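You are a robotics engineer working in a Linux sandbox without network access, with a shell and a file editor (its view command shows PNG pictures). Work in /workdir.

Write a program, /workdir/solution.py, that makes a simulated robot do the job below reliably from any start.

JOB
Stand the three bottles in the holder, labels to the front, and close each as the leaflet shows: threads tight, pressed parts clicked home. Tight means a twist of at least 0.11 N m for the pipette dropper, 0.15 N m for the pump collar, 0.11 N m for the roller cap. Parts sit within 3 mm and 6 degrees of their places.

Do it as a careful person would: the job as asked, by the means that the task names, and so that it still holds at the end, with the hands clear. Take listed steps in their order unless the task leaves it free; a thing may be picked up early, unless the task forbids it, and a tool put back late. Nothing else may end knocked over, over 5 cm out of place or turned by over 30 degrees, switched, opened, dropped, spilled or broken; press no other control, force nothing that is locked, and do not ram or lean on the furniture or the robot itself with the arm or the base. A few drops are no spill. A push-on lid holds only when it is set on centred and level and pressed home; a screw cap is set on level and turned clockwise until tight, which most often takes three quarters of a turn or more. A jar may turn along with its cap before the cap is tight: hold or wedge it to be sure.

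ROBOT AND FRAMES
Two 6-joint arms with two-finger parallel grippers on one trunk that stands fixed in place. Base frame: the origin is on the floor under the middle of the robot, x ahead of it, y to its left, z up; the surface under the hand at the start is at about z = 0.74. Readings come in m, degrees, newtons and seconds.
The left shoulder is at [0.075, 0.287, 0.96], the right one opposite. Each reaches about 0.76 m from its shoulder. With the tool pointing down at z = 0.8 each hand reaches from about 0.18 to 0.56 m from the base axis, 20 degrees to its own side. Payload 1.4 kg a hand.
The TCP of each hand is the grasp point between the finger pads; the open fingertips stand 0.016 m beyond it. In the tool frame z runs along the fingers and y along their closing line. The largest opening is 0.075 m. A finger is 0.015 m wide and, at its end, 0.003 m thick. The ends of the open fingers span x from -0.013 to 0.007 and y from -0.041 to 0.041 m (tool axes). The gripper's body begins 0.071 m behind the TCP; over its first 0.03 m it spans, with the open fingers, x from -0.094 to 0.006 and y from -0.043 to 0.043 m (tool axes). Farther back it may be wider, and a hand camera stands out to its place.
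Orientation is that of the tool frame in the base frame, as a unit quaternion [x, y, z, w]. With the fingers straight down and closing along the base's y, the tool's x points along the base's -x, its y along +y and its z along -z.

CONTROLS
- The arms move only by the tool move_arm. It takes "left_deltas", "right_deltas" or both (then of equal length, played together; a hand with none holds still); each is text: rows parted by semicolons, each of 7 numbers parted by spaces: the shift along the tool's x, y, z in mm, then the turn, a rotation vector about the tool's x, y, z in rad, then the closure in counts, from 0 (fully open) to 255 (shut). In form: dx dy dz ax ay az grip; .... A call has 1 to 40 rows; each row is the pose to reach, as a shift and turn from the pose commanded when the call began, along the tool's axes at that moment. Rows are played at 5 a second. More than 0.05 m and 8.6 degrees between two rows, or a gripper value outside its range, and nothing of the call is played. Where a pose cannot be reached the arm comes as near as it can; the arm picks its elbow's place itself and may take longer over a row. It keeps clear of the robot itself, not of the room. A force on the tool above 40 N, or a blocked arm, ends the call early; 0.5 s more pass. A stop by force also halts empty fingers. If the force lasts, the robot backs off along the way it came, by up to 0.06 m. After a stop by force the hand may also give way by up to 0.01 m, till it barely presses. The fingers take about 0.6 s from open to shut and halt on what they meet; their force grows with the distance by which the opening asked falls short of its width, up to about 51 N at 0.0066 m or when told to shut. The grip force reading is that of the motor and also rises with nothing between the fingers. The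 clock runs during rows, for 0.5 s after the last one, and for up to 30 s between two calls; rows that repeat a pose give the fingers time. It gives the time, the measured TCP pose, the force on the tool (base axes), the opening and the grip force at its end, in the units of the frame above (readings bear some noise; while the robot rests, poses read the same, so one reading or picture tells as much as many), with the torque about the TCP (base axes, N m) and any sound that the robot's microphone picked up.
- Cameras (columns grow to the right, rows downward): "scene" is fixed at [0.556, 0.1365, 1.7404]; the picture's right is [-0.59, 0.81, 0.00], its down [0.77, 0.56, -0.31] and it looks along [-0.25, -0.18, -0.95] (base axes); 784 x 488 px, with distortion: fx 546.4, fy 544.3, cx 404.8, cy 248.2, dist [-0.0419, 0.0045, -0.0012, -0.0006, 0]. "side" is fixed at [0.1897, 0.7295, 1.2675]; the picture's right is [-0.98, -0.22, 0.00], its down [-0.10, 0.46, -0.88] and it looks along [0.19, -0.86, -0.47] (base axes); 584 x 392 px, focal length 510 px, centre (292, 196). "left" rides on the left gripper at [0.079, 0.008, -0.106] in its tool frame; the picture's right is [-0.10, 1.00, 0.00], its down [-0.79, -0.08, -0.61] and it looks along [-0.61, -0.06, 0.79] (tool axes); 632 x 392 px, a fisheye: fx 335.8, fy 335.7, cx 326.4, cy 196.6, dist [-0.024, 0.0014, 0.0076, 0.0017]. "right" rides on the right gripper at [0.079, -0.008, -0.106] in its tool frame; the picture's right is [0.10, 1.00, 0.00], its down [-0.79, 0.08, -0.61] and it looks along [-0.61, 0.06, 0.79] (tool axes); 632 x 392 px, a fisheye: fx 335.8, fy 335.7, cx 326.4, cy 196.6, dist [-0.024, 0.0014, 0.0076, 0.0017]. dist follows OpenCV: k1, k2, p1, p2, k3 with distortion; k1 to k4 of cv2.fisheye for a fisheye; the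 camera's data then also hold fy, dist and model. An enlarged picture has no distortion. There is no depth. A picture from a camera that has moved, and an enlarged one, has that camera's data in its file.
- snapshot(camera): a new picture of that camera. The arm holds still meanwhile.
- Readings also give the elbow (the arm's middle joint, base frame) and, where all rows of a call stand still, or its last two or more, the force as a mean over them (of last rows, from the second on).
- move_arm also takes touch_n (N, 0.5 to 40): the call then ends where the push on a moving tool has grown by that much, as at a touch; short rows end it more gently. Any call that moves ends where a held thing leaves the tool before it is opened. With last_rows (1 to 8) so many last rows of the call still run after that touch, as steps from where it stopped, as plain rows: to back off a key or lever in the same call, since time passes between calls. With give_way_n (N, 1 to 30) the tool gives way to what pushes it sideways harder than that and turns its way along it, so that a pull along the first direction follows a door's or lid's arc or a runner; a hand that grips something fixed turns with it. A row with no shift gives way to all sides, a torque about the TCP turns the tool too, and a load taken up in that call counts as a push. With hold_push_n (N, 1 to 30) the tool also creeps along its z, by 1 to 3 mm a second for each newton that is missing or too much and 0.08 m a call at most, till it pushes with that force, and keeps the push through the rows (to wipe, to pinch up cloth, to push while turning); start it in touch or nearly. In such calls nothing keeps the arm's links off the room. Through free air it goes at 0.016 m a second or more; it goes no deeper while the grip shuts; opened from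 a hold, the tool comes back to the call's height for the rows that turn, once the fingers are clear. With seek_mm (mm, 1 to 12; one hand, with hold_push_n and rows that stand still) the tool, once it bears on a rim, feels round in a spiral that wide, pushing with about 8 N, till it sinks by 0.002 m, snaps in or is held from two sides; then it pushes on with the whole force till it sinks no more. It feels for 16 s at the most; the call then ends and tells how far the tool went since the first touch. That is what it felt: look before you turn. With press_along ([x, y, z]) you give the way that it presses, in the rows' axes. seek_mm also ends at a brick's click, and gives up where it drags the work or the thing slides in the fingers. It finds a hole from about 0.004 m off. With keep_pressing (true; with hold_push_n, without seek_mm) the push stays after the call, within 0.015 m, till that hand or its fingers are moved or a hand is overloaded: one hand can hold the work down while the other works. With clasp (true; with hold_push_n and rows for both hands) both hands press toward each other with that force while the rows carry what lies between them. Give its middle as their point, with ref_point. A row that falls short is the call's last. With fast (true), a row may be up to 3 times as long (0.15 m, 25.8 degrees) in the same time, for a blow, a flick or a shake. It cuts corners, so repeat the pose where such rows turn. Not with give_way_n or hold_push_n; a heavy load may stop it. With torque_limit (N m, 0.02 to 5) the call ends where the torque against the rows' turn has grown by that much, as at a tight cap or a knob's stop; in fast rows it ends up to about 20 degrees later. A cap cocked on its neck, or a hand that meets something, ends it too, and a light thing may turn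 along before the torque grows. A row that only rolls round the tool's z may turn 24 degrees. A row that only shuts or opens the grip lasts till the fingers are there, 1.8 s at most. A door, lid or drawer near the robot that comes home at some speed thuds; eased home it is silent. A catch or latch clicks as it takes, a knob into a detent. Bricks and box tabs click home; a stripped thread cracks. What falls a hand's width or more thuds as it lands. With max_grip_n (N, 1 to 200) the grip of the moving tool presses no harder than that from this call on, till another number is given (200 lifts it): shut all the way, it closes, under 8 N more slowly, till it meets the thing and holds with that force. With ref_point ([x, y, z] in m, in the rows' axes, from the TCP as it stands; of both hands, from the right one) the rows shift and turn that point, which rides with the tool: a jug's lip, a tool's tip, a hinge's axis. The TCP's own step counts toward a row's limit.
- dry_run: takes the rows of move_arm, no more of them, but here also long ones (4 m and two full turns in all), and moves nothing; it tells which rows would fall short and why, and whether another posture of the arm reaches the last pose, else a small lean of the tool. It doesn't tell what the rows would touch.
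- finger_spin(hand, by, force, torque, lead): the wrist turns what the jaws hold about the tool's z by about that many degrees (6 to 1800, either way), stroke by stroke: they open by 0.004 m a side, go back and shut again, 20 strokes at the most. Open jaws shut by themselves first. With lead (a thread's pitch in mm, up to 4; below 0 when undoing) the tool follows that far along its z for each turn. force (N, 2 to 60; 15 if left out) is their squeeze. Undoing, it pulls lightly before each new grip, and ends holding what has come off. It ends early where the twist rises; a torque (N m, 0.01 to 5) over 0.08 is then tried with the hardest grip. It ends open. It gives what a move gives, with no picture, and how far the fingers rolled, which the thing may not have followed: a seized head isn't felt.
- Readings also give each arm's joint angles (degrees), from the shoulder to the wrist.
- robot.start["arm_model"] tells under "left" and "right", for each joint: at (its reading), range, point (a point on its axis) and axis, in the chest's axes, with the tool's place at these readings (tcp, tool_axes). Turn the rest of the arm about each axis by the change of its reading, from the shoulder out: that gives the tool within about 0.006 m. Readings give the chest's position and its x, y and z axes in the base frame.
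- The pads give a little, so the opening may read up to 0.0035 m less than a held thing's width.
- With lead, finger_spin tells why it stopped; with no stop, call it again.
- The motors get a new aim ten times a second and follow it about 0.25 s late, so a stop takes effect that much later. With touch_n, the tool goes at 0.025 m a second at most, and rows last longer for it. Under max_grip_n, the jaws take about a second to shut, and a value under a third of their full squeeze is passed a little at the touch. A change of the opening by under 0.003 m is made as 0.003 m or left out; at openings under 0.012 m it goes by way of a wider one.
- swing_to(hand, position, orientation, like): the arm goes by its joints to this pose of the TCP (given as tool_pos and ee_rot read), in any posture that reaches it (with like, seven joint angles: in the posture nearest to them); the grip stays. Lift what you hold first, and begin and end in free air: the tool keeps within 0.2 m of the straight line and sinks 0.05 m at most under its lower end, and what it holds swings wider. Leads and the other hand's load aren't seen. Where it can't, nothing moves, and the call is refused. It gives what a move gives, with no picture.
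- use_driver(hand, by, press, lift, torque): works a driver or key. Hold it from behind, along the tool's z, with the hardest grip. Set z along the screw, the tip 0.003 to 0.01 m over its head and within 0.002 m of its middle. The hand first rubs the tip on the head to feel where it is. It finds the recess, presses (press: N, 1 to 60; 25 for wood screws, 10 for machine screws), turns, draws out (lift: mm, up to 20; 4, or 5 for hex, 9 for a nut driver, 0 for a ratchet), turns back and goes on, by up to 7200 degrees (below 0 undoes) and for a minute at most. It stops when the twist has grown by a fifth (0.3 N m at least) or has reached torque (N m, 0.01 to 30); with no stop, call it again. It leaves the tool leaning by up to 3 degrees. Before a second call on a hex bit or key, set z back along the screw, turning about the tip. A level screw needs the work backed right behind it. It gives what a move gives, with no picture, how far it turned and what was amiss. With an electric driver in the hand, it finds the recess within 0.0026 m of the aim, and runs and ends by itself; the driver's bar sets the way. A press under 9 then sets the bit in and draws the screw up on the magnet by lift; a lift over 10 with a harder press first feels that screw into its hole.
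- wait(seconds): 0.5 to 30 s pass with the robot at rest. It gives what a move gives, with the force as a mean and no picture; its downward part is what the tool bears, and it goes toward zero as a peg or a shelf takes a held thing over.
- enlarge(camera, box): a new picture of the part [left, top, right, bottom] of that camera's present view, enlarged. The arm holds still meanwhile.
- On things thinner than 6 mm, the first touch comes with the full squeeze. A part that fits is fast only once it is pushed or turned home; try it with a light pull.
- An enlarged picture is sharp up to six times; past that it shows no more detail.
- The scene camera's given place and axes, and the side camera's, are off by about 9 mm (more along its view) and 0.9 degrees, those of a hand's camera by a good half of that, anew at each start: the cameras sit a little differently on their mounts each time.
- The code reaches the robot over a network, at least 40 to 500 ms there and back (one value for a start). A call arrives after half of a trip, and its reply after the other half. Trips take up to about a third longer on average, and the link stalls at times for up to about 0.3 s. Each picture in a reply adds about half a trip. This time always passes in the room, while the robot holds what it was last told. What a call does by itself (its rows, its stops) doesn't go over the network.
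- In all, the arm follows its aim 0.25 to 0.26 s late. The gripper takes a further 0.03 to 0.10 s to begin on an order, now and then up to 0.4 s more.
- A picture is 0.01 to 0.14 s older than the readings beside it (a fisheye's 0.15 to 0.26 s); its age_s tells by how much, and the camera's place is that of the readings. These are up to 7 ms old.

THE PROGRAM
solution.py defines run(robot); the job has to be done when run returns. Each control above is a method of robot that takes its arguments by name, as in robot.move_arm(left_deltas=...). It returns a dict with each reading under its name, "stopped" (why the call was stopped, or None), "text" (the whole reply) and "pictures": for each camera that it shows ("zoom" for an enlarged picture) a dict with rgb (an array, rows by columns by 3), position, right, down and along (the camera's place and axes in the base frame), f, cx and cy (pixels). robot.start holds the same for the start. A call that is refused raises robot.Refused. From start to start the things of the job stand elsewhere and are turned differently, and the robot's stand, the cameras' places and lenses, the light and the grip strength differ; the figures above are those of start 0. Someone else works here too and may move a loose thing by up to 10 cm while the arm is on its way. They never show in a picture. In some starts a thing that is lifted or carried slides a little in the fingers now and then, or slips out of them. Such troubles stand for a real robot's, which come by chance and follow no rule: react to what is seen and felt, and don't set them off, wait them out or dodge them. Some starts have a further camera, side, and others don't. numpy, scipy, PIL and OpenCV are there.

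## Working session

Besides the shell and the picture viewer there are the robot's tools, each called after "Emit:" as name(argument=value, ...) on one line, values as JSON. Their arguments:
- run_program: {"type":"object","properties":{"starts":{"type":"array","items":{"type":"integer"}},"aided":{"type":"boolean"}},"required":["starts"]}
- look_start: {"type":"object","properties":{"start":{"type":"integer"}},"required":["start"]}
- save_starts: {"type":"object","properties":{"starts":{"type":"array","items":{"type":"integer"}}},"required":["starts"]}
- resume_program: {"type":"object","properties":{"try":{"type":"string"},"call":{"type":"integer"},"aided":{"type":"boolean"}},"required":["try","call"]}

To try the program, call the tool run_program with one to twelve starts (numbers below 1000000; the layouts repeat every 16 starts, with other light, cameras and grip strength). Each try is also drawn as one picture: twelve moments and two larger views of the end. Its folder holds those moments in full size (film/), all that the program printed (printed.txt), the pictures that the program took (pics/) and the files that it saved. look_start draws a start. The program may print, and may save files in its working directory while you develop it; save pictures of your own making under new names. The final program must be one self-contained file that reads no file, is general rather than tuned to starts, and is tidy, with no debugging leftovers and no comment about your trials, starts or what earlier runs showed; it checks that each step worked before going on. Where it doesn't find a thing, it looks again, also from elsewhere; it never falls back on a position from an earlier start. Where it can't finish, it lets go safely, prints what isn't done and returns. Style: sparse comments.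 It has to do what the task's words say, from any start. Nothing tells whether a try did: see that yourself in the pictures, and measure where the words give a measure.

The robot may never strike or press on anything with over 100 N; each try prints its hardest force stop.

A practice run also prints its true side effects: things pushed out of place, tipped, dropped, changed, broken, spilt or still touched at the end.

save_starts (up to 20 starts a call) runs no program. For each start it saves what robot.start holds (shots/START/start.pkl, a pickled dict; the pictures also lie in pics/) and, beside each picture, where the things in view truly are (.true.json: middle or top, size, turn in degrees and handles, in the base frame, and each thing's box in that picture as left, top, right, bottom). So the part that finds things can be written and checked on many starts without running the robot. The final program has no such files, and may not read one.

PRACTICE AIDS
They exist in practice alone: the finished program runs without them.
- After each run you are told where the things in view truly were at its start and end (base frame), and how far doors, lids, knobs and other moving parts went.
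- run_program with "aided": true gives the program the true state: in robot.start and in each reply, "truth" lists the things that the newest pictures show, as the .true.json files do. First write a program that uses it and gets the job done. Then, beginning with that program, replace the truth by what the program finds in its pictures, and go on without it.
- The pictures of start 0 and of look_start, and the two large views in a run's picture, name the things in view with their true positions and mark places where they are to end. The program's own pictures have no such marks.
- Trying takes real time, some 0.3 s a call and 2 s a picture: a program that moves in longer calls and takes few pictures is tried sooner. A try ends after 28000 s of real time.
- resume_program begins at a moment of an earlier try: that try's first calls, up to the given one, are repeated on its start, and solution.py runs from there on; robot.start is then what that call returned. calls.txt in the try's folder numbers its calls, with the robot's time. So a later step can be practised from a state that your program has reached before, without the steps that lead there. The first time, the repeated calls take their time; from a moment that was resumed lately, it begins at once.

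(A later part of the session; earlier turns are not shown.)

```bash
cd /workdir && cat src/j_hands.py src/k_job.py
```

```text
# ---------------------------------------------------------------- handling

def check(cell, arm, part, span=1.0, *others):
    """Looks at a part that has to be there."""
    if not cell.look(arm, part.centre(), span * part.span, *others, part)[-1]:
        if part is not arm.held:
            part.lose()
        raise Failed("the %s isn't where it should be" % part.name)


def close_in(cell, grasp, slack=2.3):
    """Brings the open fingers round the part."""
    arm, part, hold = grasp.arm, grasp.part, grasp.hold
    for attempt in range(5):
        pad = apply(inv(grasp.tool()), grasp.pad())
        miss = apply(inv(arm.tool.pose()), grasp.pad()) - pad
        drop = (apply(arm.tool.pose(), pad) - grasp.pad())[2]
        dbg(' close in', miss, drop)  #D
        if norm(miss) > 8:
            arm.follow(arm.line(grasp.tool(), 10))
        elif max(abs(drop) / hold.play, np.abs(miss[:2]).max() / slack) < 1 + 0.2 * attempt:
            return
        arm.settle(arm.nudged(pad, grasp.pad(), [1, 3, 4]), True)
        check(cell, arm, part)
    raise Failed("the fingers don't get round the %s" % part.name)


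def grip(grasp):
    arm, hold = grasp.arm, grasp.hold
    arm.play([arm.q - arm.sag] * 3, [0] * 3, max_grip_n=hold.squeeze)
    dbg(' gripped', arm.width)  #D
    if abs(arm.width + 1 - hold.width) > 3.5:
        raise Failed("the fingers missed the %s" % grasp.part.name)


def let_go(arm, opening):
    arm.play([arm.q - arm.sag] * 3, [arm.opening, opening, opening])


def reach_for(cell, grasp):
    arm, part = grasp.arm, grasp.part
    cell.make_way(arm)
    for _ in range(3):
        before = part.centre()
        cell.travel(arm, cell.lifted(arm, arm.reach(grasp.tool()), part.top() + 16), grasp.hold.opening)
        check(cell, arm, part, 1.5)
        if norm(apply(inv(arm.tool.pose()) @ grasp.tool(), [0, 0, TIP])[1:2]) < 9 or norm(part.centre() - before) < 3:
            break
    close_in(cell, grasp)


def take_hold(cell, grasp):
    arm, part, height = grasp.arm, grasp.part, grasp.hold.height + 3 * (not grasp.hold.side)
    reach_for(cell, grasp)
    grip(grasp)
    part.attach(arm.tool)
    arm.grasp = grasp
    part.loosen(about(np.eye(4), [0, 0, height], doubt(1.0, 0.5, 1.5 + 2 * grasp.hold.side, 1.5)))
    _, H, _ = cell.belief.relative(arm.tool, part)
    across = (part.local[:3, :3] @ adjoint(pose([0, 0, -height]))[:3] @ H)[1:2]
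    cell.belief.assume(across, -apply(part.local, [0, 0, height])[1:2], [0.3])


def pick(cell, grasp):
    arm, part, lift = grasp.arm, grasp.part, lift_for(grasp.part)
    take_hold(cell, grasp)
    arm.follow(arm.line(raised(arm.tool.pose(), lift), 10))
    check(cell, arm, part)


def carry_to(cell, arm, T):
    """Takes the held part to a pose; it may slide on the way."""
    part = arm.held
    cell.travel(arm, arm.reach(T @ inv(part.local)))
    part.loosen(cell.slip(arm, part) / 60)
    check(cell, arm, part)


def line_up(cell, arm, seat, turn):
    """Holds the part over its seat so that the shoulder alone can swing it in."""
    part, side = arm.held, arm.grasp.hold.side
    gap = max(11, seat.clear - seat.entry + 6)
    meeting = arm.reach(seat.pose(seat.entry, turn) @ inv(part.local))
    hover = meeting - SHOULDER_ONLY * gap / norm((part.place() - arm.chain.base)[:2])
    arm.follow(arm.line(arm.tool_at(hover), 8))
    blind = 0
    for attempt in range(6):
        low = seat.offset(part)[2] < seat.entry + gap - 6
        if attempt or low:
            q = arm.nudged(apply(part.local, [0, 0, seat.lip]), seat.mouth(), [1, 2, 3, 4] if side else [1, 3, 4])
            q[1] = q[1] + hover[1] - meeting[1] if low or side else arm.q[1]
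            arm.settle(q, bool(low or side))
        blind = 0 if look_at_mouth(cell, arm, seat) else blind + 1
        if blind > 1:
            raise Failed("the %s can't be seen over its seat" % part.name)
        lip = apply(part.local, [0, 0, seat.lip])
        miss = apply(arm.tool_at(arm.nudged(lip, seat.mouth(), [1])), lip) - seat.mouth()
        dbg(' line up', miss, 'gap', seat.offset(part)[2] - seat.entry, 'tilt', rotvec(inv(seat.pose(0, turn)) @ part.pose()) / DEG, TRUTH(part.name), TRUTH(seat.base.name))  #D
        if norm(miss) < seat.play * (1 + 0.2 * attempt) and not blind:
            break


def look_at_mouth(cell, arm, seat):
    part = arm.held
    below = [seat.base] + [thing for thing in cell.known() if thing.parent is seat.base and seat.base is not cell.holder]
    *bases, seen = cell.look(arm, (seat.mouth() + part.centre()) / 2, 1.3 * part.span, *below, part)
    return seen and any(bases)


def rub(arm, seat, push=3.0, size=4.5):
    """Rocks the wrist all ways while the part bears on the rim, so that it slides into the mouth."""
    lip = apply(arm.held.local, [0, 0, seat.lip])
    middle = arm.nudged(lip, np.r_[seat.mouth()[:2], apply(arm.tool.pose(), lip)[2]], [1, 3, 4])
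    middle += arm.load(middle, [0, 0, -push]) + SHOULDER_ONLY * LEAD[1] - arm.sag
    sizes = [*np.linspace(0.6, 1, 3), *np.linspace(1, 0.4, 12), 0]
    arm.play([middle + size * s * FRICTION * [0, 0, 0, np.cos(2.6 * i), np.sin(2.6 * i), 0] for i, s in enumerate(sizes)], fast=True)
    arm.joints.moved_to(arm.q, 0.4 * (np.arange(6) > 2))


def swing_in(arm, seat, depth):
    """Lowers the part by the shoulder while friction holds the other joints."""
    held = arm.q - arm.sag
    lip = apply(arm.held.local, [0, 0, seat.lip])
    fall = arm.nudged(lip, seat.mouth() - depth * UP, [1])[1] - arm.q[1]
    rows = 4 + int(abs(fall) / (0.8 * DEG))
    arm.play([held + SHOULDER_ONLY * x for x in np.linspace(LEAD[1], LEAD[1] + 0.2 * DEG + fall, rows)])
    dbg(' swung in', seat.offset(arm.held), 'entry', seat.entry, arm.force, 'lag', (arm.aim - arm.q) / DEG)  #D


def choose_turn(cell, arm, seat):
    turns = seat_turns(seat, arm.grasp.hold)
    costs, rises = seating_costs(arm, cell.room(arm.held), seat, arm.grasp.hold, arm.held.local, turns)
    if not np.isfinite(costs.min()):
        raise Failed("the %s can't go to its seat the way it is held" % arm.held.name)
    if seat.offset(arm.held)[2] < 150 and norm(seat.offset(arm.held)[:2]) < 30:
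        costs += np.abs(wrap(turns - bearing((inv(seat.pose()) @ arm.held.pose())[:3, 0])))
    dbg(' turn', turns[costs.argmin()] / DEG, 'cost', costs.min(), 'rise', rises[costs.argmin()])  #D
    return turns[costs.argmin()], rises[costs.argmin()]


def set_in(cell, arm, seat):
    """Gets the held part into its seat. Where it lands on the rim, that tells how far off it is."""
    part = arm.held
    carry_to(cell, arm, seat.pose(seat.clear + 22, choose_turn(cell, arm, seat)[0]))
    if not cell.look(arm, seat.mouth(), 170, cell.holder, *[seat.base] * (seat.base is not cell.holder))[-1]:
        raise Failed("the %s isn't where it was" % seat.base.name)
    MARK('over ' + part.name)  #D
    cell.clicked = False
    for _ in range(5):
        turn, rise = choose_turn(cell, arm, seat)
        line_up(cell, arm, seat, turn)
        swing_in(arm, seat, min(max(7, seat.entry - seat.caught + 4), seat.entry - rise + 1))
        look_at_mouth(cell, arm, seat)
        dbg(' seen', seat.offset(part), TRUTH(part.name), TRUTH(seat.base.name))  #D
        if seat.offset(part)[2] < seat.caught or cell.clicked:
            return sink(arm, seat, turn, max(rise, seat.rest))
        seat.assume_height(part, seat.entry - 0.3, 0.5)
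        dbg(' resting', seat.offset(part), 'size %.2f%%' % (100 * part.size.share))  #D
    raise Failed("the %s doesn't go in" % part.name)


def sink(arm, seat, turn, rise):
    """Lowers the part along the seat's axis, a stretch at a time, until it is near a height."""
    part = arm.held
    while seat.offset(part)[2] > rise + 7:
        before = seat.offset(part)[2]
        goal = max(rise + 3, before - 20)
        arm.follow(arm.line(seat.pose(goal, turn) @ inv(part.local), 5))
        dbg(' sink', seat.offset(part), arm.force)  #D
        if seat.offset(part)[2] > (before + goal) / 2 + 1:
            raise Failed("the %s sticks on its way in" % part.name)
    bear_down(arm, seat.offset(part)[2] - rise, 3.5 * (rise <= seat.rest), 2)
    dbg(' down', seat.offset(part), arm.force, TRUTH(part.name), TRUTH(seat.base.name))  #D


def bear_down(arm, way, force, rows):
    """Goes straight down by some way and then pushes."""
    path = arm.line(raised(arm.tool.pose(), -max(way, 0.1)), 5)
    goal = path[-1]
    aims = arm.led(path) if way > 4 or not force else []
    arm.play(aims + [goal - arm.sag + arm.load(goal, [0, 0, -force])] * rows)
    return goal


def press(cell, arm, seat):
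    """Gives the held part short pushes, each firmer than the last, until there is a click."""
    goal = bear_down(arm, seat.offset(arm.held)[2], 8, 2)
    for force in (16, 22, 28, 33, 38, 42):
        if cell.clicked:
            break
        arm.play([goal - arm.sag + arm.load(goal, [0, 0, -f]) for f in (12, *[force] * 3, 12, 6)], fast=True)
        dbg(' press', force, arm.force, arm.tool.place() - arm.tool_at(goal)[:3, 3], cell.clicked)  #D
    arm.play([goal - arm.sag] * 2)
    arm.held.fastened = cell.clicked


def release(cell, arm, parent):
    grasp, part = arm.grasp, arm.held
    part.attach(parent)
    arm.grasp = None
    let_go(arm, grasp.hold.opening)
    return part


def withdraw(cell, arm, part):
    arm.follow(arm.steps(arm.q, cell.lifted(arm, arm.q, part.top() + 10), 10))
    if in_sight(arm, part):
        check(cell, arm, part, 1.3, *[part.parent] * isinstance(part.parent, Thing))
    dbg(' left', part.name, part.local[:3, 3], rotvec(part.local) / DEG, TRUTH(part.name))  #D


def in_sight(arm, part):
    x, y, z = apply(inv(arm.camera.pose()), part.centre())
    return abs(y) < 0.62 * z and abs(x) < 1.2 * z


def leave_in(cell, arm, seat):
    side = arm.grasp.hold.side
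    part = release(cell, arm, seat.base)
    if side:
        part.put(seat.base, seat.local @ pose([0, 0, seat.rest], rot_z(bearing(part.local[:3, 0]))), doubt(0.7, 2.5, 1.5, 2))
    part.loosen(doubt(0.5, 1.0, 1.0, 1.0))
    withdraw(cell, arm, part)


def put_down(cell, arm, T):
    """Puts the held part down at a pose on a tray or the table."""
    part = arm.held
    carry_to(cell, arm, raised(T, 25))
    T = raised(T, (TRAY_FLOOR if cell.in_tray(T[:3, 3]) else TABLE) - apply(T, part.hull)[:, 2].min())
    arm.follow(arm.line(raised(T, 6) @ inv(part.local), 8))
    bear_down(arm, part.place()[2] - T[2, 3] + 1, 3, 3)
    release(cell, arm, cell.belief.room)
    part.loosen(cell.slip(arm, part) / 4)
    withdraw(cell, arm, part)


def turn_by(arm, part, angle):
    """Turns the gripped closure clockwise along its thread with a light push, and reads the twist that this takes."""
    start, axis = arm.tool.pose(), part.place()
    angles = np.linspace(0, angle, int(abs(angle) / (13 * DEG)) + 2)[1:]
    path = [arm.reach(raised(turned(start, -a * UP, axis), -a * THREAD)) for a in angles]
    aims = [aim + arm.load(q, [0, 0, -3]) for aim, q in zip(arm.led(path), path)]
    arm.play(aims + aims[-1:], fast=True)
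    dbg('  turn %.0f' % (rotvec(arm.tool.pose() @ inv(start))[2] / DEG), 'dz %.1f' % (arm.tool.place()[2] - start[2, 3]), arm.force, arm.torque, arm.width, TRUTH(part.name))  #D
    return arm.torque[2]


def screw(cell, part, seat):
    """Screws a closure down stroke by stroke. The grip is so light that it slips before the thread can strip."""
    grasp, sweep = plan_strokes(cell, part, np.pi)
    arm, tight = grasp.arm, SCREWED[part.name]
    reach_for(cell, grasp)
    free, bias = np.inf, np.zeros(6)
    for _ in range(int(7 * np.pi / sweep)):
        grip(grasp)
        pieces = 1 if seat.offset(part)[2] > 1.3 + sweep * THREAD else int(sweep / (55 * DEG)) + 1
        for piece in range(pieces):
            torque = turn_by(arm, part, sweep / pieces)
            free, done = min(free, torque), sweep * (piece + 1) / pieces
            if torque - free > 0.09:
                break
        for _ in range(5):
            if 0.09 < torque - free < tight:
                torque = turn_by(arm, part, 4 * DEG)
        let_go(arm, grasp.hold.opening)
        part.local = raised(part.local, -min(done * THREAD, max(0, seat.offset(part)[2])))
        part.loosen(doubt(0.3, 0.7, 0.7, 0))
        if torque - free >= tight:
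            part.fastened = True
            break
        path = [arm.reach(grasp.tool(-a)) for a in np.linspace(done, 0, int(done / (20 * DEG)) + 2)[1:]]
        arm.play([aim + bias for aim in arm.led(path + path[-1:] * 2)], fast=True)
        bias -= 0.7 * (arm.q - path[-1])
        check(cell, arm, part, 1.3, part.parent)
        dbg(' height', seat.offset(part), TRUTH(part.name))  #D
        close_in(cell, grasp, 4.0)
    withdraw(cell, arm, part)
# ---------------------------------------------------------------- the job

def advance(cell, part):
    """Does the next step that the part needs."""
    seat = cell.seats[part.name]
    for thing in (cell.holder, seat.base, part):
        find(cell, thing)
    if len(part.faces) > 1 and stands(part.pose()):
        find_label(cell, part)
    if not seat.has(part):
        grasp, spot = plan_leg(cell, part)
        pick(cell, grasp)
        MARK('held ' + grasp.part.name)  #D
        if spot is not None:
            return put_down(cell, grasp.arm, spot)
        set_in(cell, grasp.arm, seat)
        if part.name in PRESSED and not grasp.hold.side:
            press(cell, grasp.arm, seat)
        leave_in(cell, grasp.arm, seat)
    elif part.name in SCREWED:
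        screw(cell, part, seat)
    else:
        grasp, _ = plan_strokes(cell, part, 0)
        cell.clicked = False
        take_hold(cell, grasp)
        if part.name in PRESSED:
            press(cell, grasp.arm, seat)
        else:
            bear_down(grasp.arm, seat.offset(part)[2], 6, 3)
        leave_in(cell, grasp.arm, seat)
    part.home = is_home(cell, part)
    if part.home:
        seat.assume_height(part, 0, 0.2)


def is_home(cell, part):
    seat = cell.seats[part.name]
    needs_fastening = part.name in PRESSED or part.name in SCREWED
    return part.known and seat.has(part) and seat.offset(part)[2] < 3 and (part.fastened or not needs_fastening)


def recover(cell):
    """After a step that failed: puts down what a hand still holds, opens it and draws it up."""
    cell.call("wait", seconds=0.5)
    for arm in cell.arms:
        part = arm.held
        if part and abs(arm.width + 1 - arm.grasp.hold.width) < 5:
            seat = cell.seats[part.name]
            if norm(seat.offset(part)[:2]) < 4 and seat.offset(part)[2] < seat.caught:
                leave_in(cell, arm, seat)
            else:
                put_down(cell, arm, safe_spot(cell, arm))
        elif part:
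            arm.grasp = None
            part.lose()
        if arm.opening < arm.width + 1:
            let_go(arm, min(WIDEST, max(arm.width + 13, 30)))
        arm.follow(arm.steps(arm.q, cell.lifted(arm, arm.q, TABLE + 140), 12))


def safe_spot(cell, arm):
    part, hold = arm.held, arm.grasp.hold
    room, options = cell.room(part), []
    for spot in cell.spots(part, False) + [np.r_[part.centre()[:2] - [90, 0], TABLE]]:
        for turn in SPINS[free_turns(room, part, hold, spot)][::2]:
            T = rested(part, hold, spot, turn)
            options.append((posture_cost(arm, room, T @ inv(part.local), hold.opening, 25), T))
    if not options:
        raise Failed("there is no room to put the %s down" % part.name)
    return min(options, key=lambda option: option[0])[1]


def attempt(cell, step, *arguments):
    """Runs a step; if it fails, gets the hands free and returns the trouble."""
    try:
        step(cell, *arguments)
    except Failed as trouble:
        dbg('TROUBLE', trouble)  #D
        for _ in range(3):
            with suppress(Failed):
                recover(cell)
                break
        return trouble


def comes_after(name):
    """The parts that have to be home before this one goes on."""
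    if name in BOTTLES:
        return []
    bottle, order = CLOSURES[name][0], list(CLOSURES)
    return [bottle] + [other for other in order[:order.index(name)] if CLOSURES[other][0] == bottle]


def work(cell, patience, troubles):
    """Keeps doing the next step of the first part that isn't home and can go on."""
    while True:
        ready = [name for name in patience if patience[name] > 0 and not cell.things[name].home
                 and all(cell.things[other].home for other in comes_after(name))]
        if not ready:
            return
        MARK(ready[0])  #D
        trouble = attempt(cell, advance, cell.things[ready[0]])
        patience[ready[0]] -= np.inf if isinstance(trouble, Lost) else 2 if trouble else 1
        if trouble:
            troubles[ready[0]] = trouble


def inspect(cell):
    """Looks once more at the bottles and what tops them, from a second side where the first leaves a doubt."""
    tops = {bottle: cell.things[name] for name, (bottle, *_) in CLOSURES.items() if cell.things[name].home}
    unsure = list(tops.values())
    for turn, arm in ((turn, arm) for turn in (0, 0.8, -0.8) for arm in cell.arms):
        if unsure and lookout(cell, arm, raised(cell.holder.pose(), 70)[:3, 3], turn, 260, 28 * DEG):
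            cell.look(arm, cell.holder.place(), 260, cell.holder)
            unsure = [part for part in unsure if not (
                all(cell.look(arm, part.centre(), part.span + 60, part.parent, part)) and is_home(cell, part))]
    for part in unsure:
        part.lose()


def run(robot):
    cell = Cell(robot)
    patience, troubles = dict.fromkeys([*BOTTLES, *CLOSURES], 18), {}
    attempt(cell, survey)
    work(cell, patience, troubles)
    attempt(cell, inspect)
    work(cell, patience, troubles)
    for arm in cell.arms:
        attempt(cell, Cell.park, arm)
    for name in patience:
        if not cell.things[name].home:
            print("Not done: the %s (%s)." % (name, troubles.get(name, "it didn't get home")))
```

```bash
cd /workdir && cat src/i_find.py; cat exp/m3.py; cat tools/mk.py tools/ed.py tools/l.sh
```

```text
# ---------------------------------------------------------------- finding

# Colours as ranges of the logarithms of red over green, blue over green, and brightness over white.
PAINTS = {
    "light": ([-0.22, -0.3, -0.6], [0.22, 0.16, 2]),
    "grey": ([-0.2, -0.2, -1.25], [0.2, 0.2, 2]),
    "black": ([-0.3, -0.4, -9], [0.4, 0.3, -0.7]),
    "brown": ([0.35, -9, -9], [9, -0.17, -0.1]),
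    "green": ([-9, -9, -9], [0.0, -0.22, 2]),
    "blue": ([-9, 0.45, -9], [0.1, 9, 2]),
    "sky": ([-9, 0.16, -9], [-0.14, 0.56, 2]),
    "gold": ([0.08, -9, -0.9], [0.42, -0.4, 2]),
}


def patch(x, y, z, half_x, half_y):
    return Box([x - half_x, y - half_y, z], [x + half_x, y + half_y, z]).skin()[::2]


def core(name, low=-99, high=99):
    P = SHAPES[name].skin() * [0.75, 0.75, 1]
    return P[(P[:, 2] >= low) & (P[:, 2] <= high)]


# The colours that tell each thing, with points that show them; the first one leads the search.
COLOURS = {
    "rack": [("sky", patch(0, 0, RACK_TOP, 22, 12))],
    "white tray": [("light", patch(0, 0, 0, 75, 100))],
    "holder": [(paint, patch(k * POCKET_PITCH, 0, 24.5, 4, 4)) for paint, k in (("green", 0), ("brown", -1), ("blue", 1))],
    "brown bottle": [("brown", core("brown bottle", 55))],
    "green bottle": [("green", core("green bottle", 55))],
    "blue bottle": [("blue", core("blue bottle", 55))],
    "dropper": [("gold", core("dropper", 55, 69)), ("black", core("dropper", 78))],
    "cap": [("black", core("cap"))],
    "collar": [("grey", core("collar"))],
    "button": [("black", core("button"))],
    "ball": [("light", core("ball"))],
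    "wiper": [("light", core("wiper"))],
    "pump": [("light", core("pump", 0))],
    "cover": [("grey", core("cover"))],
}
# Things that neither colour nor size tells from other things; they need a closer fit.
PLAIN = ("collar", "button", "ball", "wiper", "pump", "white tray", "grey tray")
TRAY_LOADS = {"white tray": (*BOTTLES, "cap", "cover"),
              "grey tray": ("rack", "dropper", "pump", "collar", "button", "ball", "wiper")}
# Places that the rack offers: its two holes, and its tray on either side.
ON_RACK = {
    "pump": [pose([x, 0, RACK_TOP]) for x in (-36, 36)],
    "dropper": [pose([x, 0, RACK_TOP - 53.2]) for x in (-36, 36)],
    "grey tray": [pose([0, y, 0]) for y in (-72, 72)],
}


def paint_map(view, paint):
    if paint not in view.maps:
        dullest = view.soft.min(2)
        white = np.median(view.soft[dullest >= np.percentile(dullest, 80)], 0)
        x = np.log((view.soft + 4) / (white + 4))
        tones = np.dstack([x[..., 0] - x[..., 1], x[..., 2] - x[..., 1], x.max(2)])
        low, high = PAINTS[paint]
        view.maps[paint] = np.clip(0.5 + np.minimum(tones - low, high - tones).min(2) / 0.16, 0, 1).astype(np.float32)
    return view.maps[paint]


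def paint_share(view, paint, points):
    uv = view.project(points)
    return float(view.sample(paint_map(view, paint), uv).mean())


def colour_fit(view, name, T):
    return np.prod([min(1.0, paint_share(view, paint, apply(T, P)) / 0.55) for paint, P in COLOURS[name]])


def rests(name, upright):
    """The poses in which a thing may rest on the level zero, at every turn that looks different."""
    solid = SHAPES[name]
    hull, radius = solid.hull(), bounds(solid)[1]
    if not upright:
        lying = pose([0, 0, hull[:, 0].max()], rot([0, np.pi / 2, 0]))
        sweep, step = 2 * np.pi, min(20 * DEG, 4.5 / radius)
    else:
        lying = np.eye(4)
        sweep = 0.1 if isinstance(solid, Lathe) else np.pi / 2 if "bottle" in name else 2 * np.pi if name == "holder" else np.pi
        step = min(15 * DEG, 7.0 / radius)
    return [pose(R=rot_z(a)) @ lying for a in np.linspace(0, sweep, int(np.ceil(sweep / step)), endpoint=False)]


def likely_places(view, camera, name, poses, level, most=4):
    """Slides the thing's outline over the parts of the picture that have its colour; the best poses in the room."""
    solid, (paint, points) = SHAPES[name], COLOURS[name][0]
    key, radius, hull = points.mean(0), bounds(solid)[1], solid.hull()
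    height = apply(poses[0], key)[2]
    pixel = (camera[2, 3] - level - height) / view.f * 1.1
    shrink = int(np.clip(round(radius / 45 / pixel), 1, 4))
    view, pixel = view.reduced(shrink), pixel * shrink
    blur = max(3, int(np.ptp(points, axis=0)[:2].min() / pixel))
    fits = cv2.blur(paint_map(view, paint), (blur, blur)) > 0.35
    fits &= cv2.blur(view.edge_maps(1).max(0), (int(2 * radius / pixel),) * 2) > 0.2
    uv = np.argwhere(fits[::2, ::2])[:, ::-1] * 2
    places = view.on_level(camera, uv, level + height)
    near = np.linalg.norm(places - camera[:3, 3], axis=1) < 620
    tiles = (uv[near] // (110 if shrink < 3 else 55)) @ [1, 100]
    back, found = inv(camera), []
    for tile in np.unique(tiles):
        here = places[near][tiles == tile]
        for rest in poses:
            T = shifted(rest, here.mean(0) - apply(rest, key))
            score = view.match(solid, back @ T, (here - here.mean(0)) @ back[:3, :3].T, 1, most=60, whole=True)
            T = shifted(T, here[score.argmax()] - here.mean(0))
            found.append((score.max() * colour_fit(view, name, back @ T), T))
    best = []
    for score, T in sorted(found, key=lambda pair: -pair[0]):
        apart = [np.abs(apply(T, hull) - apply(B, hull)).max() for B in best]
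        if score > 0.2 and len(best) < most and min(apart, default=np.inf) > 4 + radius / 4:
            best.append(T)
    return best


def suppose(cell, arm, thing, T):
    """Takes the thing to be where a picture suggests; T rests on the middle level between table and tray."""
    centre, fixture = apply(T, thing.middle), thing.name in FIXTURES
    level = FIXTURES.get(thing.name, TRAY_FLOOR if cell.in_tray(centre) else TABLE + 1)
    T = raised(T, level - FIXTURES.get(thing.name, TABLE + 2))
    if fixture or (stands(T) and cell.in_tray(centre, 12)):
        cov = doubt(60, 0.2, 0.15, 5) if fixture else doubt(60, 0.4, 1.5, 8)
    else:
        cov = doubt(60, 2, 2, 8) if stands(T) else doubt(60, 5, 9, 7)
    thing.put(cell.belief.room, T, about(T, centre, cov))
    seen, H, _ = cell.belief.relative(arm.camera, thing)
    across = np.linalg.svd(apply(seen, thing.middle)[None])[2][1:]
    H = across @ seen[:3, :3] @ adjoint(pose(-thing.middle))[:3] @ H
    cell.belief.assume(H, np.zeros(2), [1 + thing.radius / 40] * 2)


def place_guess(cell, arm, thing, parent, T):
    if parent is None:
        suppose(cell, arm, thing, T)
    elif parent.name == "rack":
        thing.put(parent, T, doubt(1.2, 0.3, 1 * (thing.name not in FIXTURES), 0.3))
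    else:
        thing.put(parent, T, doubt(0.7, 2.5, 1.5, 2))


def overlaps(cell, thing):
    P = apply(thing.pose(), thing.skin * [0.7, 0.7, 1])
    others = [t for t in cell.known() if t is not thing and t is not thing.parent]
    return any(t.solid.inside(apply(inv(t.pose()), P)).mean() > 0.15 for t in others if thing.parent is cell.belief.room)


def guess_score(cell, arm, view, thing, parent, T):
    """How well the picture bears a guess out: all round the outline, and over enough of it. 0.56 is enough."""
    place_guess(cell, arm, thing, parent, T)
    sighting = None if overlaps(cell, thing) else cell.sight(view, arm, thing)
    if not sighting or not sighting.support:
        return 0.0
    fit, plain = sighting.fit, thing.name in PLAIN and parent is not cell.things["rack"]
    plain |= thing.name != "dropper" and not stands(T)
    whole = len(view.visible_edges(thing.solid, fit.T, [(parent.solid, fit.T @ inv(T))] if parent else (), 4.0, True)[0])
    score = min(fit.support, fit.weakest + (0.2 if plain else 0.3)) * min(1.0, fit.count / max(whole, 1) / 0.65)
    return score + 0.1 * (not plain)


def guesses_for(cell, arm, view, thing, upright):
    name, camera, guesses = thing.name, arm.camera.pose(), []
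    rack, seat = cell.things["rack"], cell.seats.get(name)
    if upright and name in ON_RACK:
        guesses += [(rack, T) for T in ON_RACK[name] if rack.known]
    else:
        level = FIXTURES.get(name, TABLE + 2)
        guesses += [(None, T) for T in likely_places(view, camera, name, rests(name, upright), level)]
    if upright and thing.last_seen is not None and seat and seat.base.known:
        if colour_fit(view, name, inv(camera) @ seat.pose(seat.rest)) > 0.4:
            guesses.append((seat.base, seat.local @ pose([0, 0, seat.rest / 2])))
    return guesses


def search(cell, arm, view, things, upright, least):
    """Looks for things in a wide picture. A part counts as found once a close picture bears it out."""
    guesses = [(guess_score(cell, arm, view, thing, *guess), thing.centre(), thing, *guess)
               for thing in things if not thing.known for guess in guesses_for(cell, arm, view, thing, upright)]
    guesses = sorted((g for g in guesses if g[0] > least - 0.15), key=lambda g: -g[0])
    if guesses: dbg(' guesses', upright, [(g[2].name, round(g[0], 2), np.round(g[1][:2]).tolist()) for g in guesses])  #D
    while guesses:
        _, centre, thing, *_ = guesses[0]
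        rivals = [g[2:] for g in guesses if norm(g[1] - centre) < 14]
        close = view if thing.name in FIXTURES else arm.picture(centre, 1.15 * thing.span)
        scores = [guess_score(cell, arm, close, *rival) for rival in rivals]
        dbg(' rivals', [(g[0].name, round(s, 2)) for g, s in zip(rivals, scores)])  #D
        if max(scores) > least:
            thing, *guess = rivals[int(np.argmax(scores))]
            place_guess(cell, arm, thing, *guess)
            cell.sight(close, arm, thing).learn()
            thing.known = True
            if thing.name in BOTTLES:
                thing.faces = {0, 1, 2, 3}
                read_label(cell, arm, close, thing)
            dbg(' FOUND', thing.name, thing.centre(), thing.pose()[:3, 2], TRUTH(thing.name))  #D
        guesses = [g for g in guesses if norm(g[1] - centre) >= 14 and not g[2].known]


def read_label(cell, arm, view, bottle):
    """Rules out the bottle's faces that show no print; once the label is placed, turns the bottle's axes to it."""
    area = np.array([[x, -17.6, z] for x in np.linspace(-10, 10, 21) for z in np.linspace(36, 52, 17)])
    seen, prints = inv(arm.camera.pose()) @ bottle.pose(), {}
    for face in sorted(bottle.faces):
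        T = seen @ pose(R=rot_z(face * np.pi / 2))
        P = apply(T, area)
        shown = view.shows(view.project(P)) & ~view.hidden(P, cell.blockers(arm, bottle))
        pixels = T[:3, 1] @ unit(P.mean(0)) * view.f / norm(P.mean(0))
        if pixels > 0.6 and shown.mean() > 0.7:
            slope = view.sample(view.slope, view.project(P[shown])).mean() - 1.2 * view.grain
            prints[face] = slope * np.sqrt(pixels) / np.linalg.norm(view.sample(view.soft, view.project(P[shown])).mean(0))
    dbg('  label', bottle.name, {k: round(float(v), 3) for k, v in prints.items()})  #D
    bottle.faces -= {face for face, amount in prints.items() if amount < 0.007}
    if prints and max(prints.values()) > 0.022:
        bottle.faces = {max(prints, key=prints.get)}
    if len(bottle.faces) == 1:
        bottle.rename_axes(rot_z(bottle.faces.pop() * np.pi / 2))
        bottle.faces = {0}
    bottle.faces = bottle.faces or {0, 1, 2, 3}


def lookout(cell, arm, target, turn=0.0, distance=380.0, slant=14 * DEG):
    """Takes the camera to a distance from the target, with the target slanted from the fingers' line."""
    options = []
    for lean in LEANS[3:8]:
        T = tool_pose([0, 0, 0], bearing(target - arm.chain.base) + turn, lean)
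        T = shifted(T, target - apply(T, arm.mount[:3, 3] + distance * np.array([-np.sin(slant), 0, np.cos(slant)])))
        options.append((posture_cost(arm, cell.room(), T, arm.opening, 0) + (lean / (15 * DEG)) ** 2, T))
    cost, T = min(options, key=lambda option: option[0])
    if cost < 20:
        cell.make_way(arm)
        cell.travel(arm, arm.reach(T), WIDEST)
        cell.look_at_fingers(arm)
    return cost < 20


def in_plain_view(cell, arm, view, thing):
    P = apply(inv(arm.camera.pose()), thing.points()[::7])
    return (view.shows(view.project(P), 12) & ~view.hidden(P, cell.blockers(arm, thing))).mean() > 0.85


def look_over(cell, arm, place, turn, wanted, least=0.56):
    """Checks what is known about a place, and looks for the wanted things there."""
    dbg('LOOK', arm.side, place, turn, [t.name for t in wanted if not t.known])  #D
    if not lookout(cell, arm, place, turn):
        return
    view = arm.picture(place, 380)
    for thing in cell.known():
        if thing.name in FIXTURES:
            cell.see(view, arm, thing)
        elif thing.loose() and norm(thing.centre() - place) < 140 and in_plain_view(cell, arm, view, thing):
            if not (cell.see(view, arm, thing, 0.4) or cell.look(arm, thing.centre(), 1.3 * thing.span, thing)[0]):
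                thing.lose()
    wanted = [t for t in cell.things.values() if not t.known and (t in wanted or t.last_seen is not None)]
    parts = [t for t in wanted if t.name not in FIXTURES]
    fixtures = [t for t in wanted if t.name in FIXTURES]
    for thing in fixtures:
        search(cell, arm, view, [thing], True, least)
    search(cell, arm, view, [t for t in parts if t.name == "dropper"], False, least)
    search(cell, arm, view, parts, True, least)
    if sum(not t.known for t in parts) <= 3:
        search(cell, arm, view, [t for t in parts if t.name != "dropper"], False, least)
    if any(t.known for t in parts):
        search(cell, arm, view, fixtures, True, least)


def table_places(near):
    places = [np.array([x, y, TABLE]) for x in (460, 300, 600) for y in range(-500, 501, 250)]
    return sorted(places, key=lambda place: norm(place - near))


def look_at_place(cell, place, turn, wanted, least=0.56):
    look_over(cell, cell.arms[int(place[1] < -20)], place, turn, wanted, least)


def survey(cell):
    """Each arm looks at the holder and then at the tray on its side."""
    for arm in cell.arms:
        cell.park(arm)
        cell.look_at_fingers(arm)
    for arm, (name, load) in zip(cell.arms, TRAY_LOADS.items()):
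        tray, parts = cell.things[name], [cell.things[part] for part in load]
        middle = cell.holder.place() if cell.holder.known else np.array([480, -40, TABLE])
        look_over(cell, arm, middle, 0, [cell.holder])
        place = middle + [-20, np.sign(arm.chain.base[1]) * 260, 0]
        for turn in (0, 0, 0.8, -0.8):
            look_over(cell, arm, place, turn, [tray, *parts])
            seen = [thing.place()[:2] for thing in parts if thing.known]
            if len(seen) == len(parts) and tray.known:
                break
            if tray.known or seen:
                place = np.r_[tray.place()[:2] if tray.known else np.mean(seen, 0), TABLE]


def find(cell, thing):
    """Looks for a thing where it was last seen, from several sides, and then all over the table, less strictly."""
    homes = [t.place() for t in cell.trays() if thing.name in TRAY_LOADS[t.name]]
    near = thing.last_seen if thing.last_seen is not None else (homes + [np.array([460, 0, TABLE])])[0]
    views = [(near, turn, 0.56) for turn in (0, 0.9, -0.9)] + [(place, 0, 0.56) for place in table_places(near)[:5]]
    views += [(near, turn, 0.48) for turn in (0.45, -0.45)] + [(place, 0.4, 0.5) for place in table_places(near)]
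    for place, turn, least in views:
        if thing.known:
            return
        look_at_place(cell, place, turn, [thing], least)
    if not thing.known:
        raise Lost("the %s is nowhere to be seen" % thing.name)


def find_label(cell, bottle):
    for turn in (0, 1.2, -1.2, 0.6, -0.6, 1.9, -1.9):
        for arm in cell.arms[::1 if bottle.place()[1] > -20 else -1]:
            if len(bottle.faces) > 1 and lookout(cell, arm, bottle.centre(), turn, 240, 32 * DEG):
                view = arm.picture(bottle.centre(), 1.2 * bottle.span)
                if not cell.see(view, arm, bottle, 0.4):
                    bottle.lose()
                    raise Failed("the %s isn't where it was" % bottle.name)
                read_label(cell, arm, view, bottle)
                break
    if len(bottle.faces) > 1:
        raise Failed("the label of the %s can't be made out" % bottle.name)
class Enough(Exception): pass
_attempt=attempt
def attempt(cell,step,*a):
    t=_attempt(cell,step,*a)
    if t:
        DBG['troubles']=DBG.get('troubles',0)+1;print('[%d]'%DBG['calls'],t)
        if DBG['troubles']>=MAXTROUBLE: raise Enough()
    return t
def run(robot):
    c=begin(robot);DBG['keep']=KEEP
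    P={n:18 for n in(*BOTTLES,*CLOSURES) if ONLY is None or n in ONLY};tr={}
    todo=[('survey',lambda:attempt(c,survey))]*(not RESUME)+[('work',lambda:work(c,P,tr)),('inspect',lambda:attempt(c,inspect)),('work2',lambda:work(c,P,tr))]
    steps(c,*todo,('park',lambda:[c.park(a) for a in c.arms]))
    print('not home',[n for n in P if not c.things[n].home],'t=%.0f'%DBG.get('clock',0))
KEEP=True
ONLY=None
MAXTROUBLE=6
import sys,glob,base64
sys.path.insert(0,'/workdir')
from tools.lib import *
# mk.py main.py [run tag]  -> dev solution.py (optionally resumed from a mark)
main=sys.argv[1];res=''
if len(sys.argv)>2:
    L=load(sys.argv[2]);st=[x for k,c,x in L if k=='start'][0];c,x=[(c,x) for k,c,x in L if k=='mark' and (x[0]==sys.argv[3] or str(c)==sys.argv[3])][-1]
    res=base64.b64encode(pickle.dumps((c,st,x[1]))).decode();n=len(open(rd(sys.argv[2])+'/calls.txt').read().strip().split('\n'));last=max(c for k,c,x in L)
    print('resume',rd(sys.argv[2]),'call',n-last+c)
txt='\n\n'.join(open(f).read() for f in sorted(glob.glob('/workdir/src/*.py'))+['/workdir/exp/dev.py',main])+'\nRESUME=%r\n'%res
compile(txt,'solution.py','exec');open('/workdir/solution.py','w').write(txt)
def sub(f,a,b,n=1):
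    f='/workdir/'+f;s=open(f).read();assert s.count(a)>=1,(f,a);open(f,'w').write(s.replace(a,b) if n==0 else s.replace(a,b,n))
def cut(f,a,b,new):
    f='/workdir/'+f;s=open(f).read();i=s.index(a);j=s.index(b,i+1) if b else len(s);open(f,'w').write(s[:i]+new+s[j:])
#!/bin/bash
# l.sh RUN.START from to [grep -v pattern] [width]
d=$(printf "runs/%03d_start%s" ${1%.*} ${1#*.})
awk -v a=$2 -v b=$3 '{ if (match($0,/^\[[0-9]+\]/)) n=substr($0,2,RLENGTH-2)+0; if(n>=a&&n<=b) print }' /workdir/$d/log.txt | grep -vE "${4:-ZZZ}" | sed -E 's/  +/ /g; s/\[ /[/g; s/ \]/]/g; s/ bottle//g; s/surprise/s/; s/ size -?[0-9.]+%//' | cut -c1-${5:-190}
```

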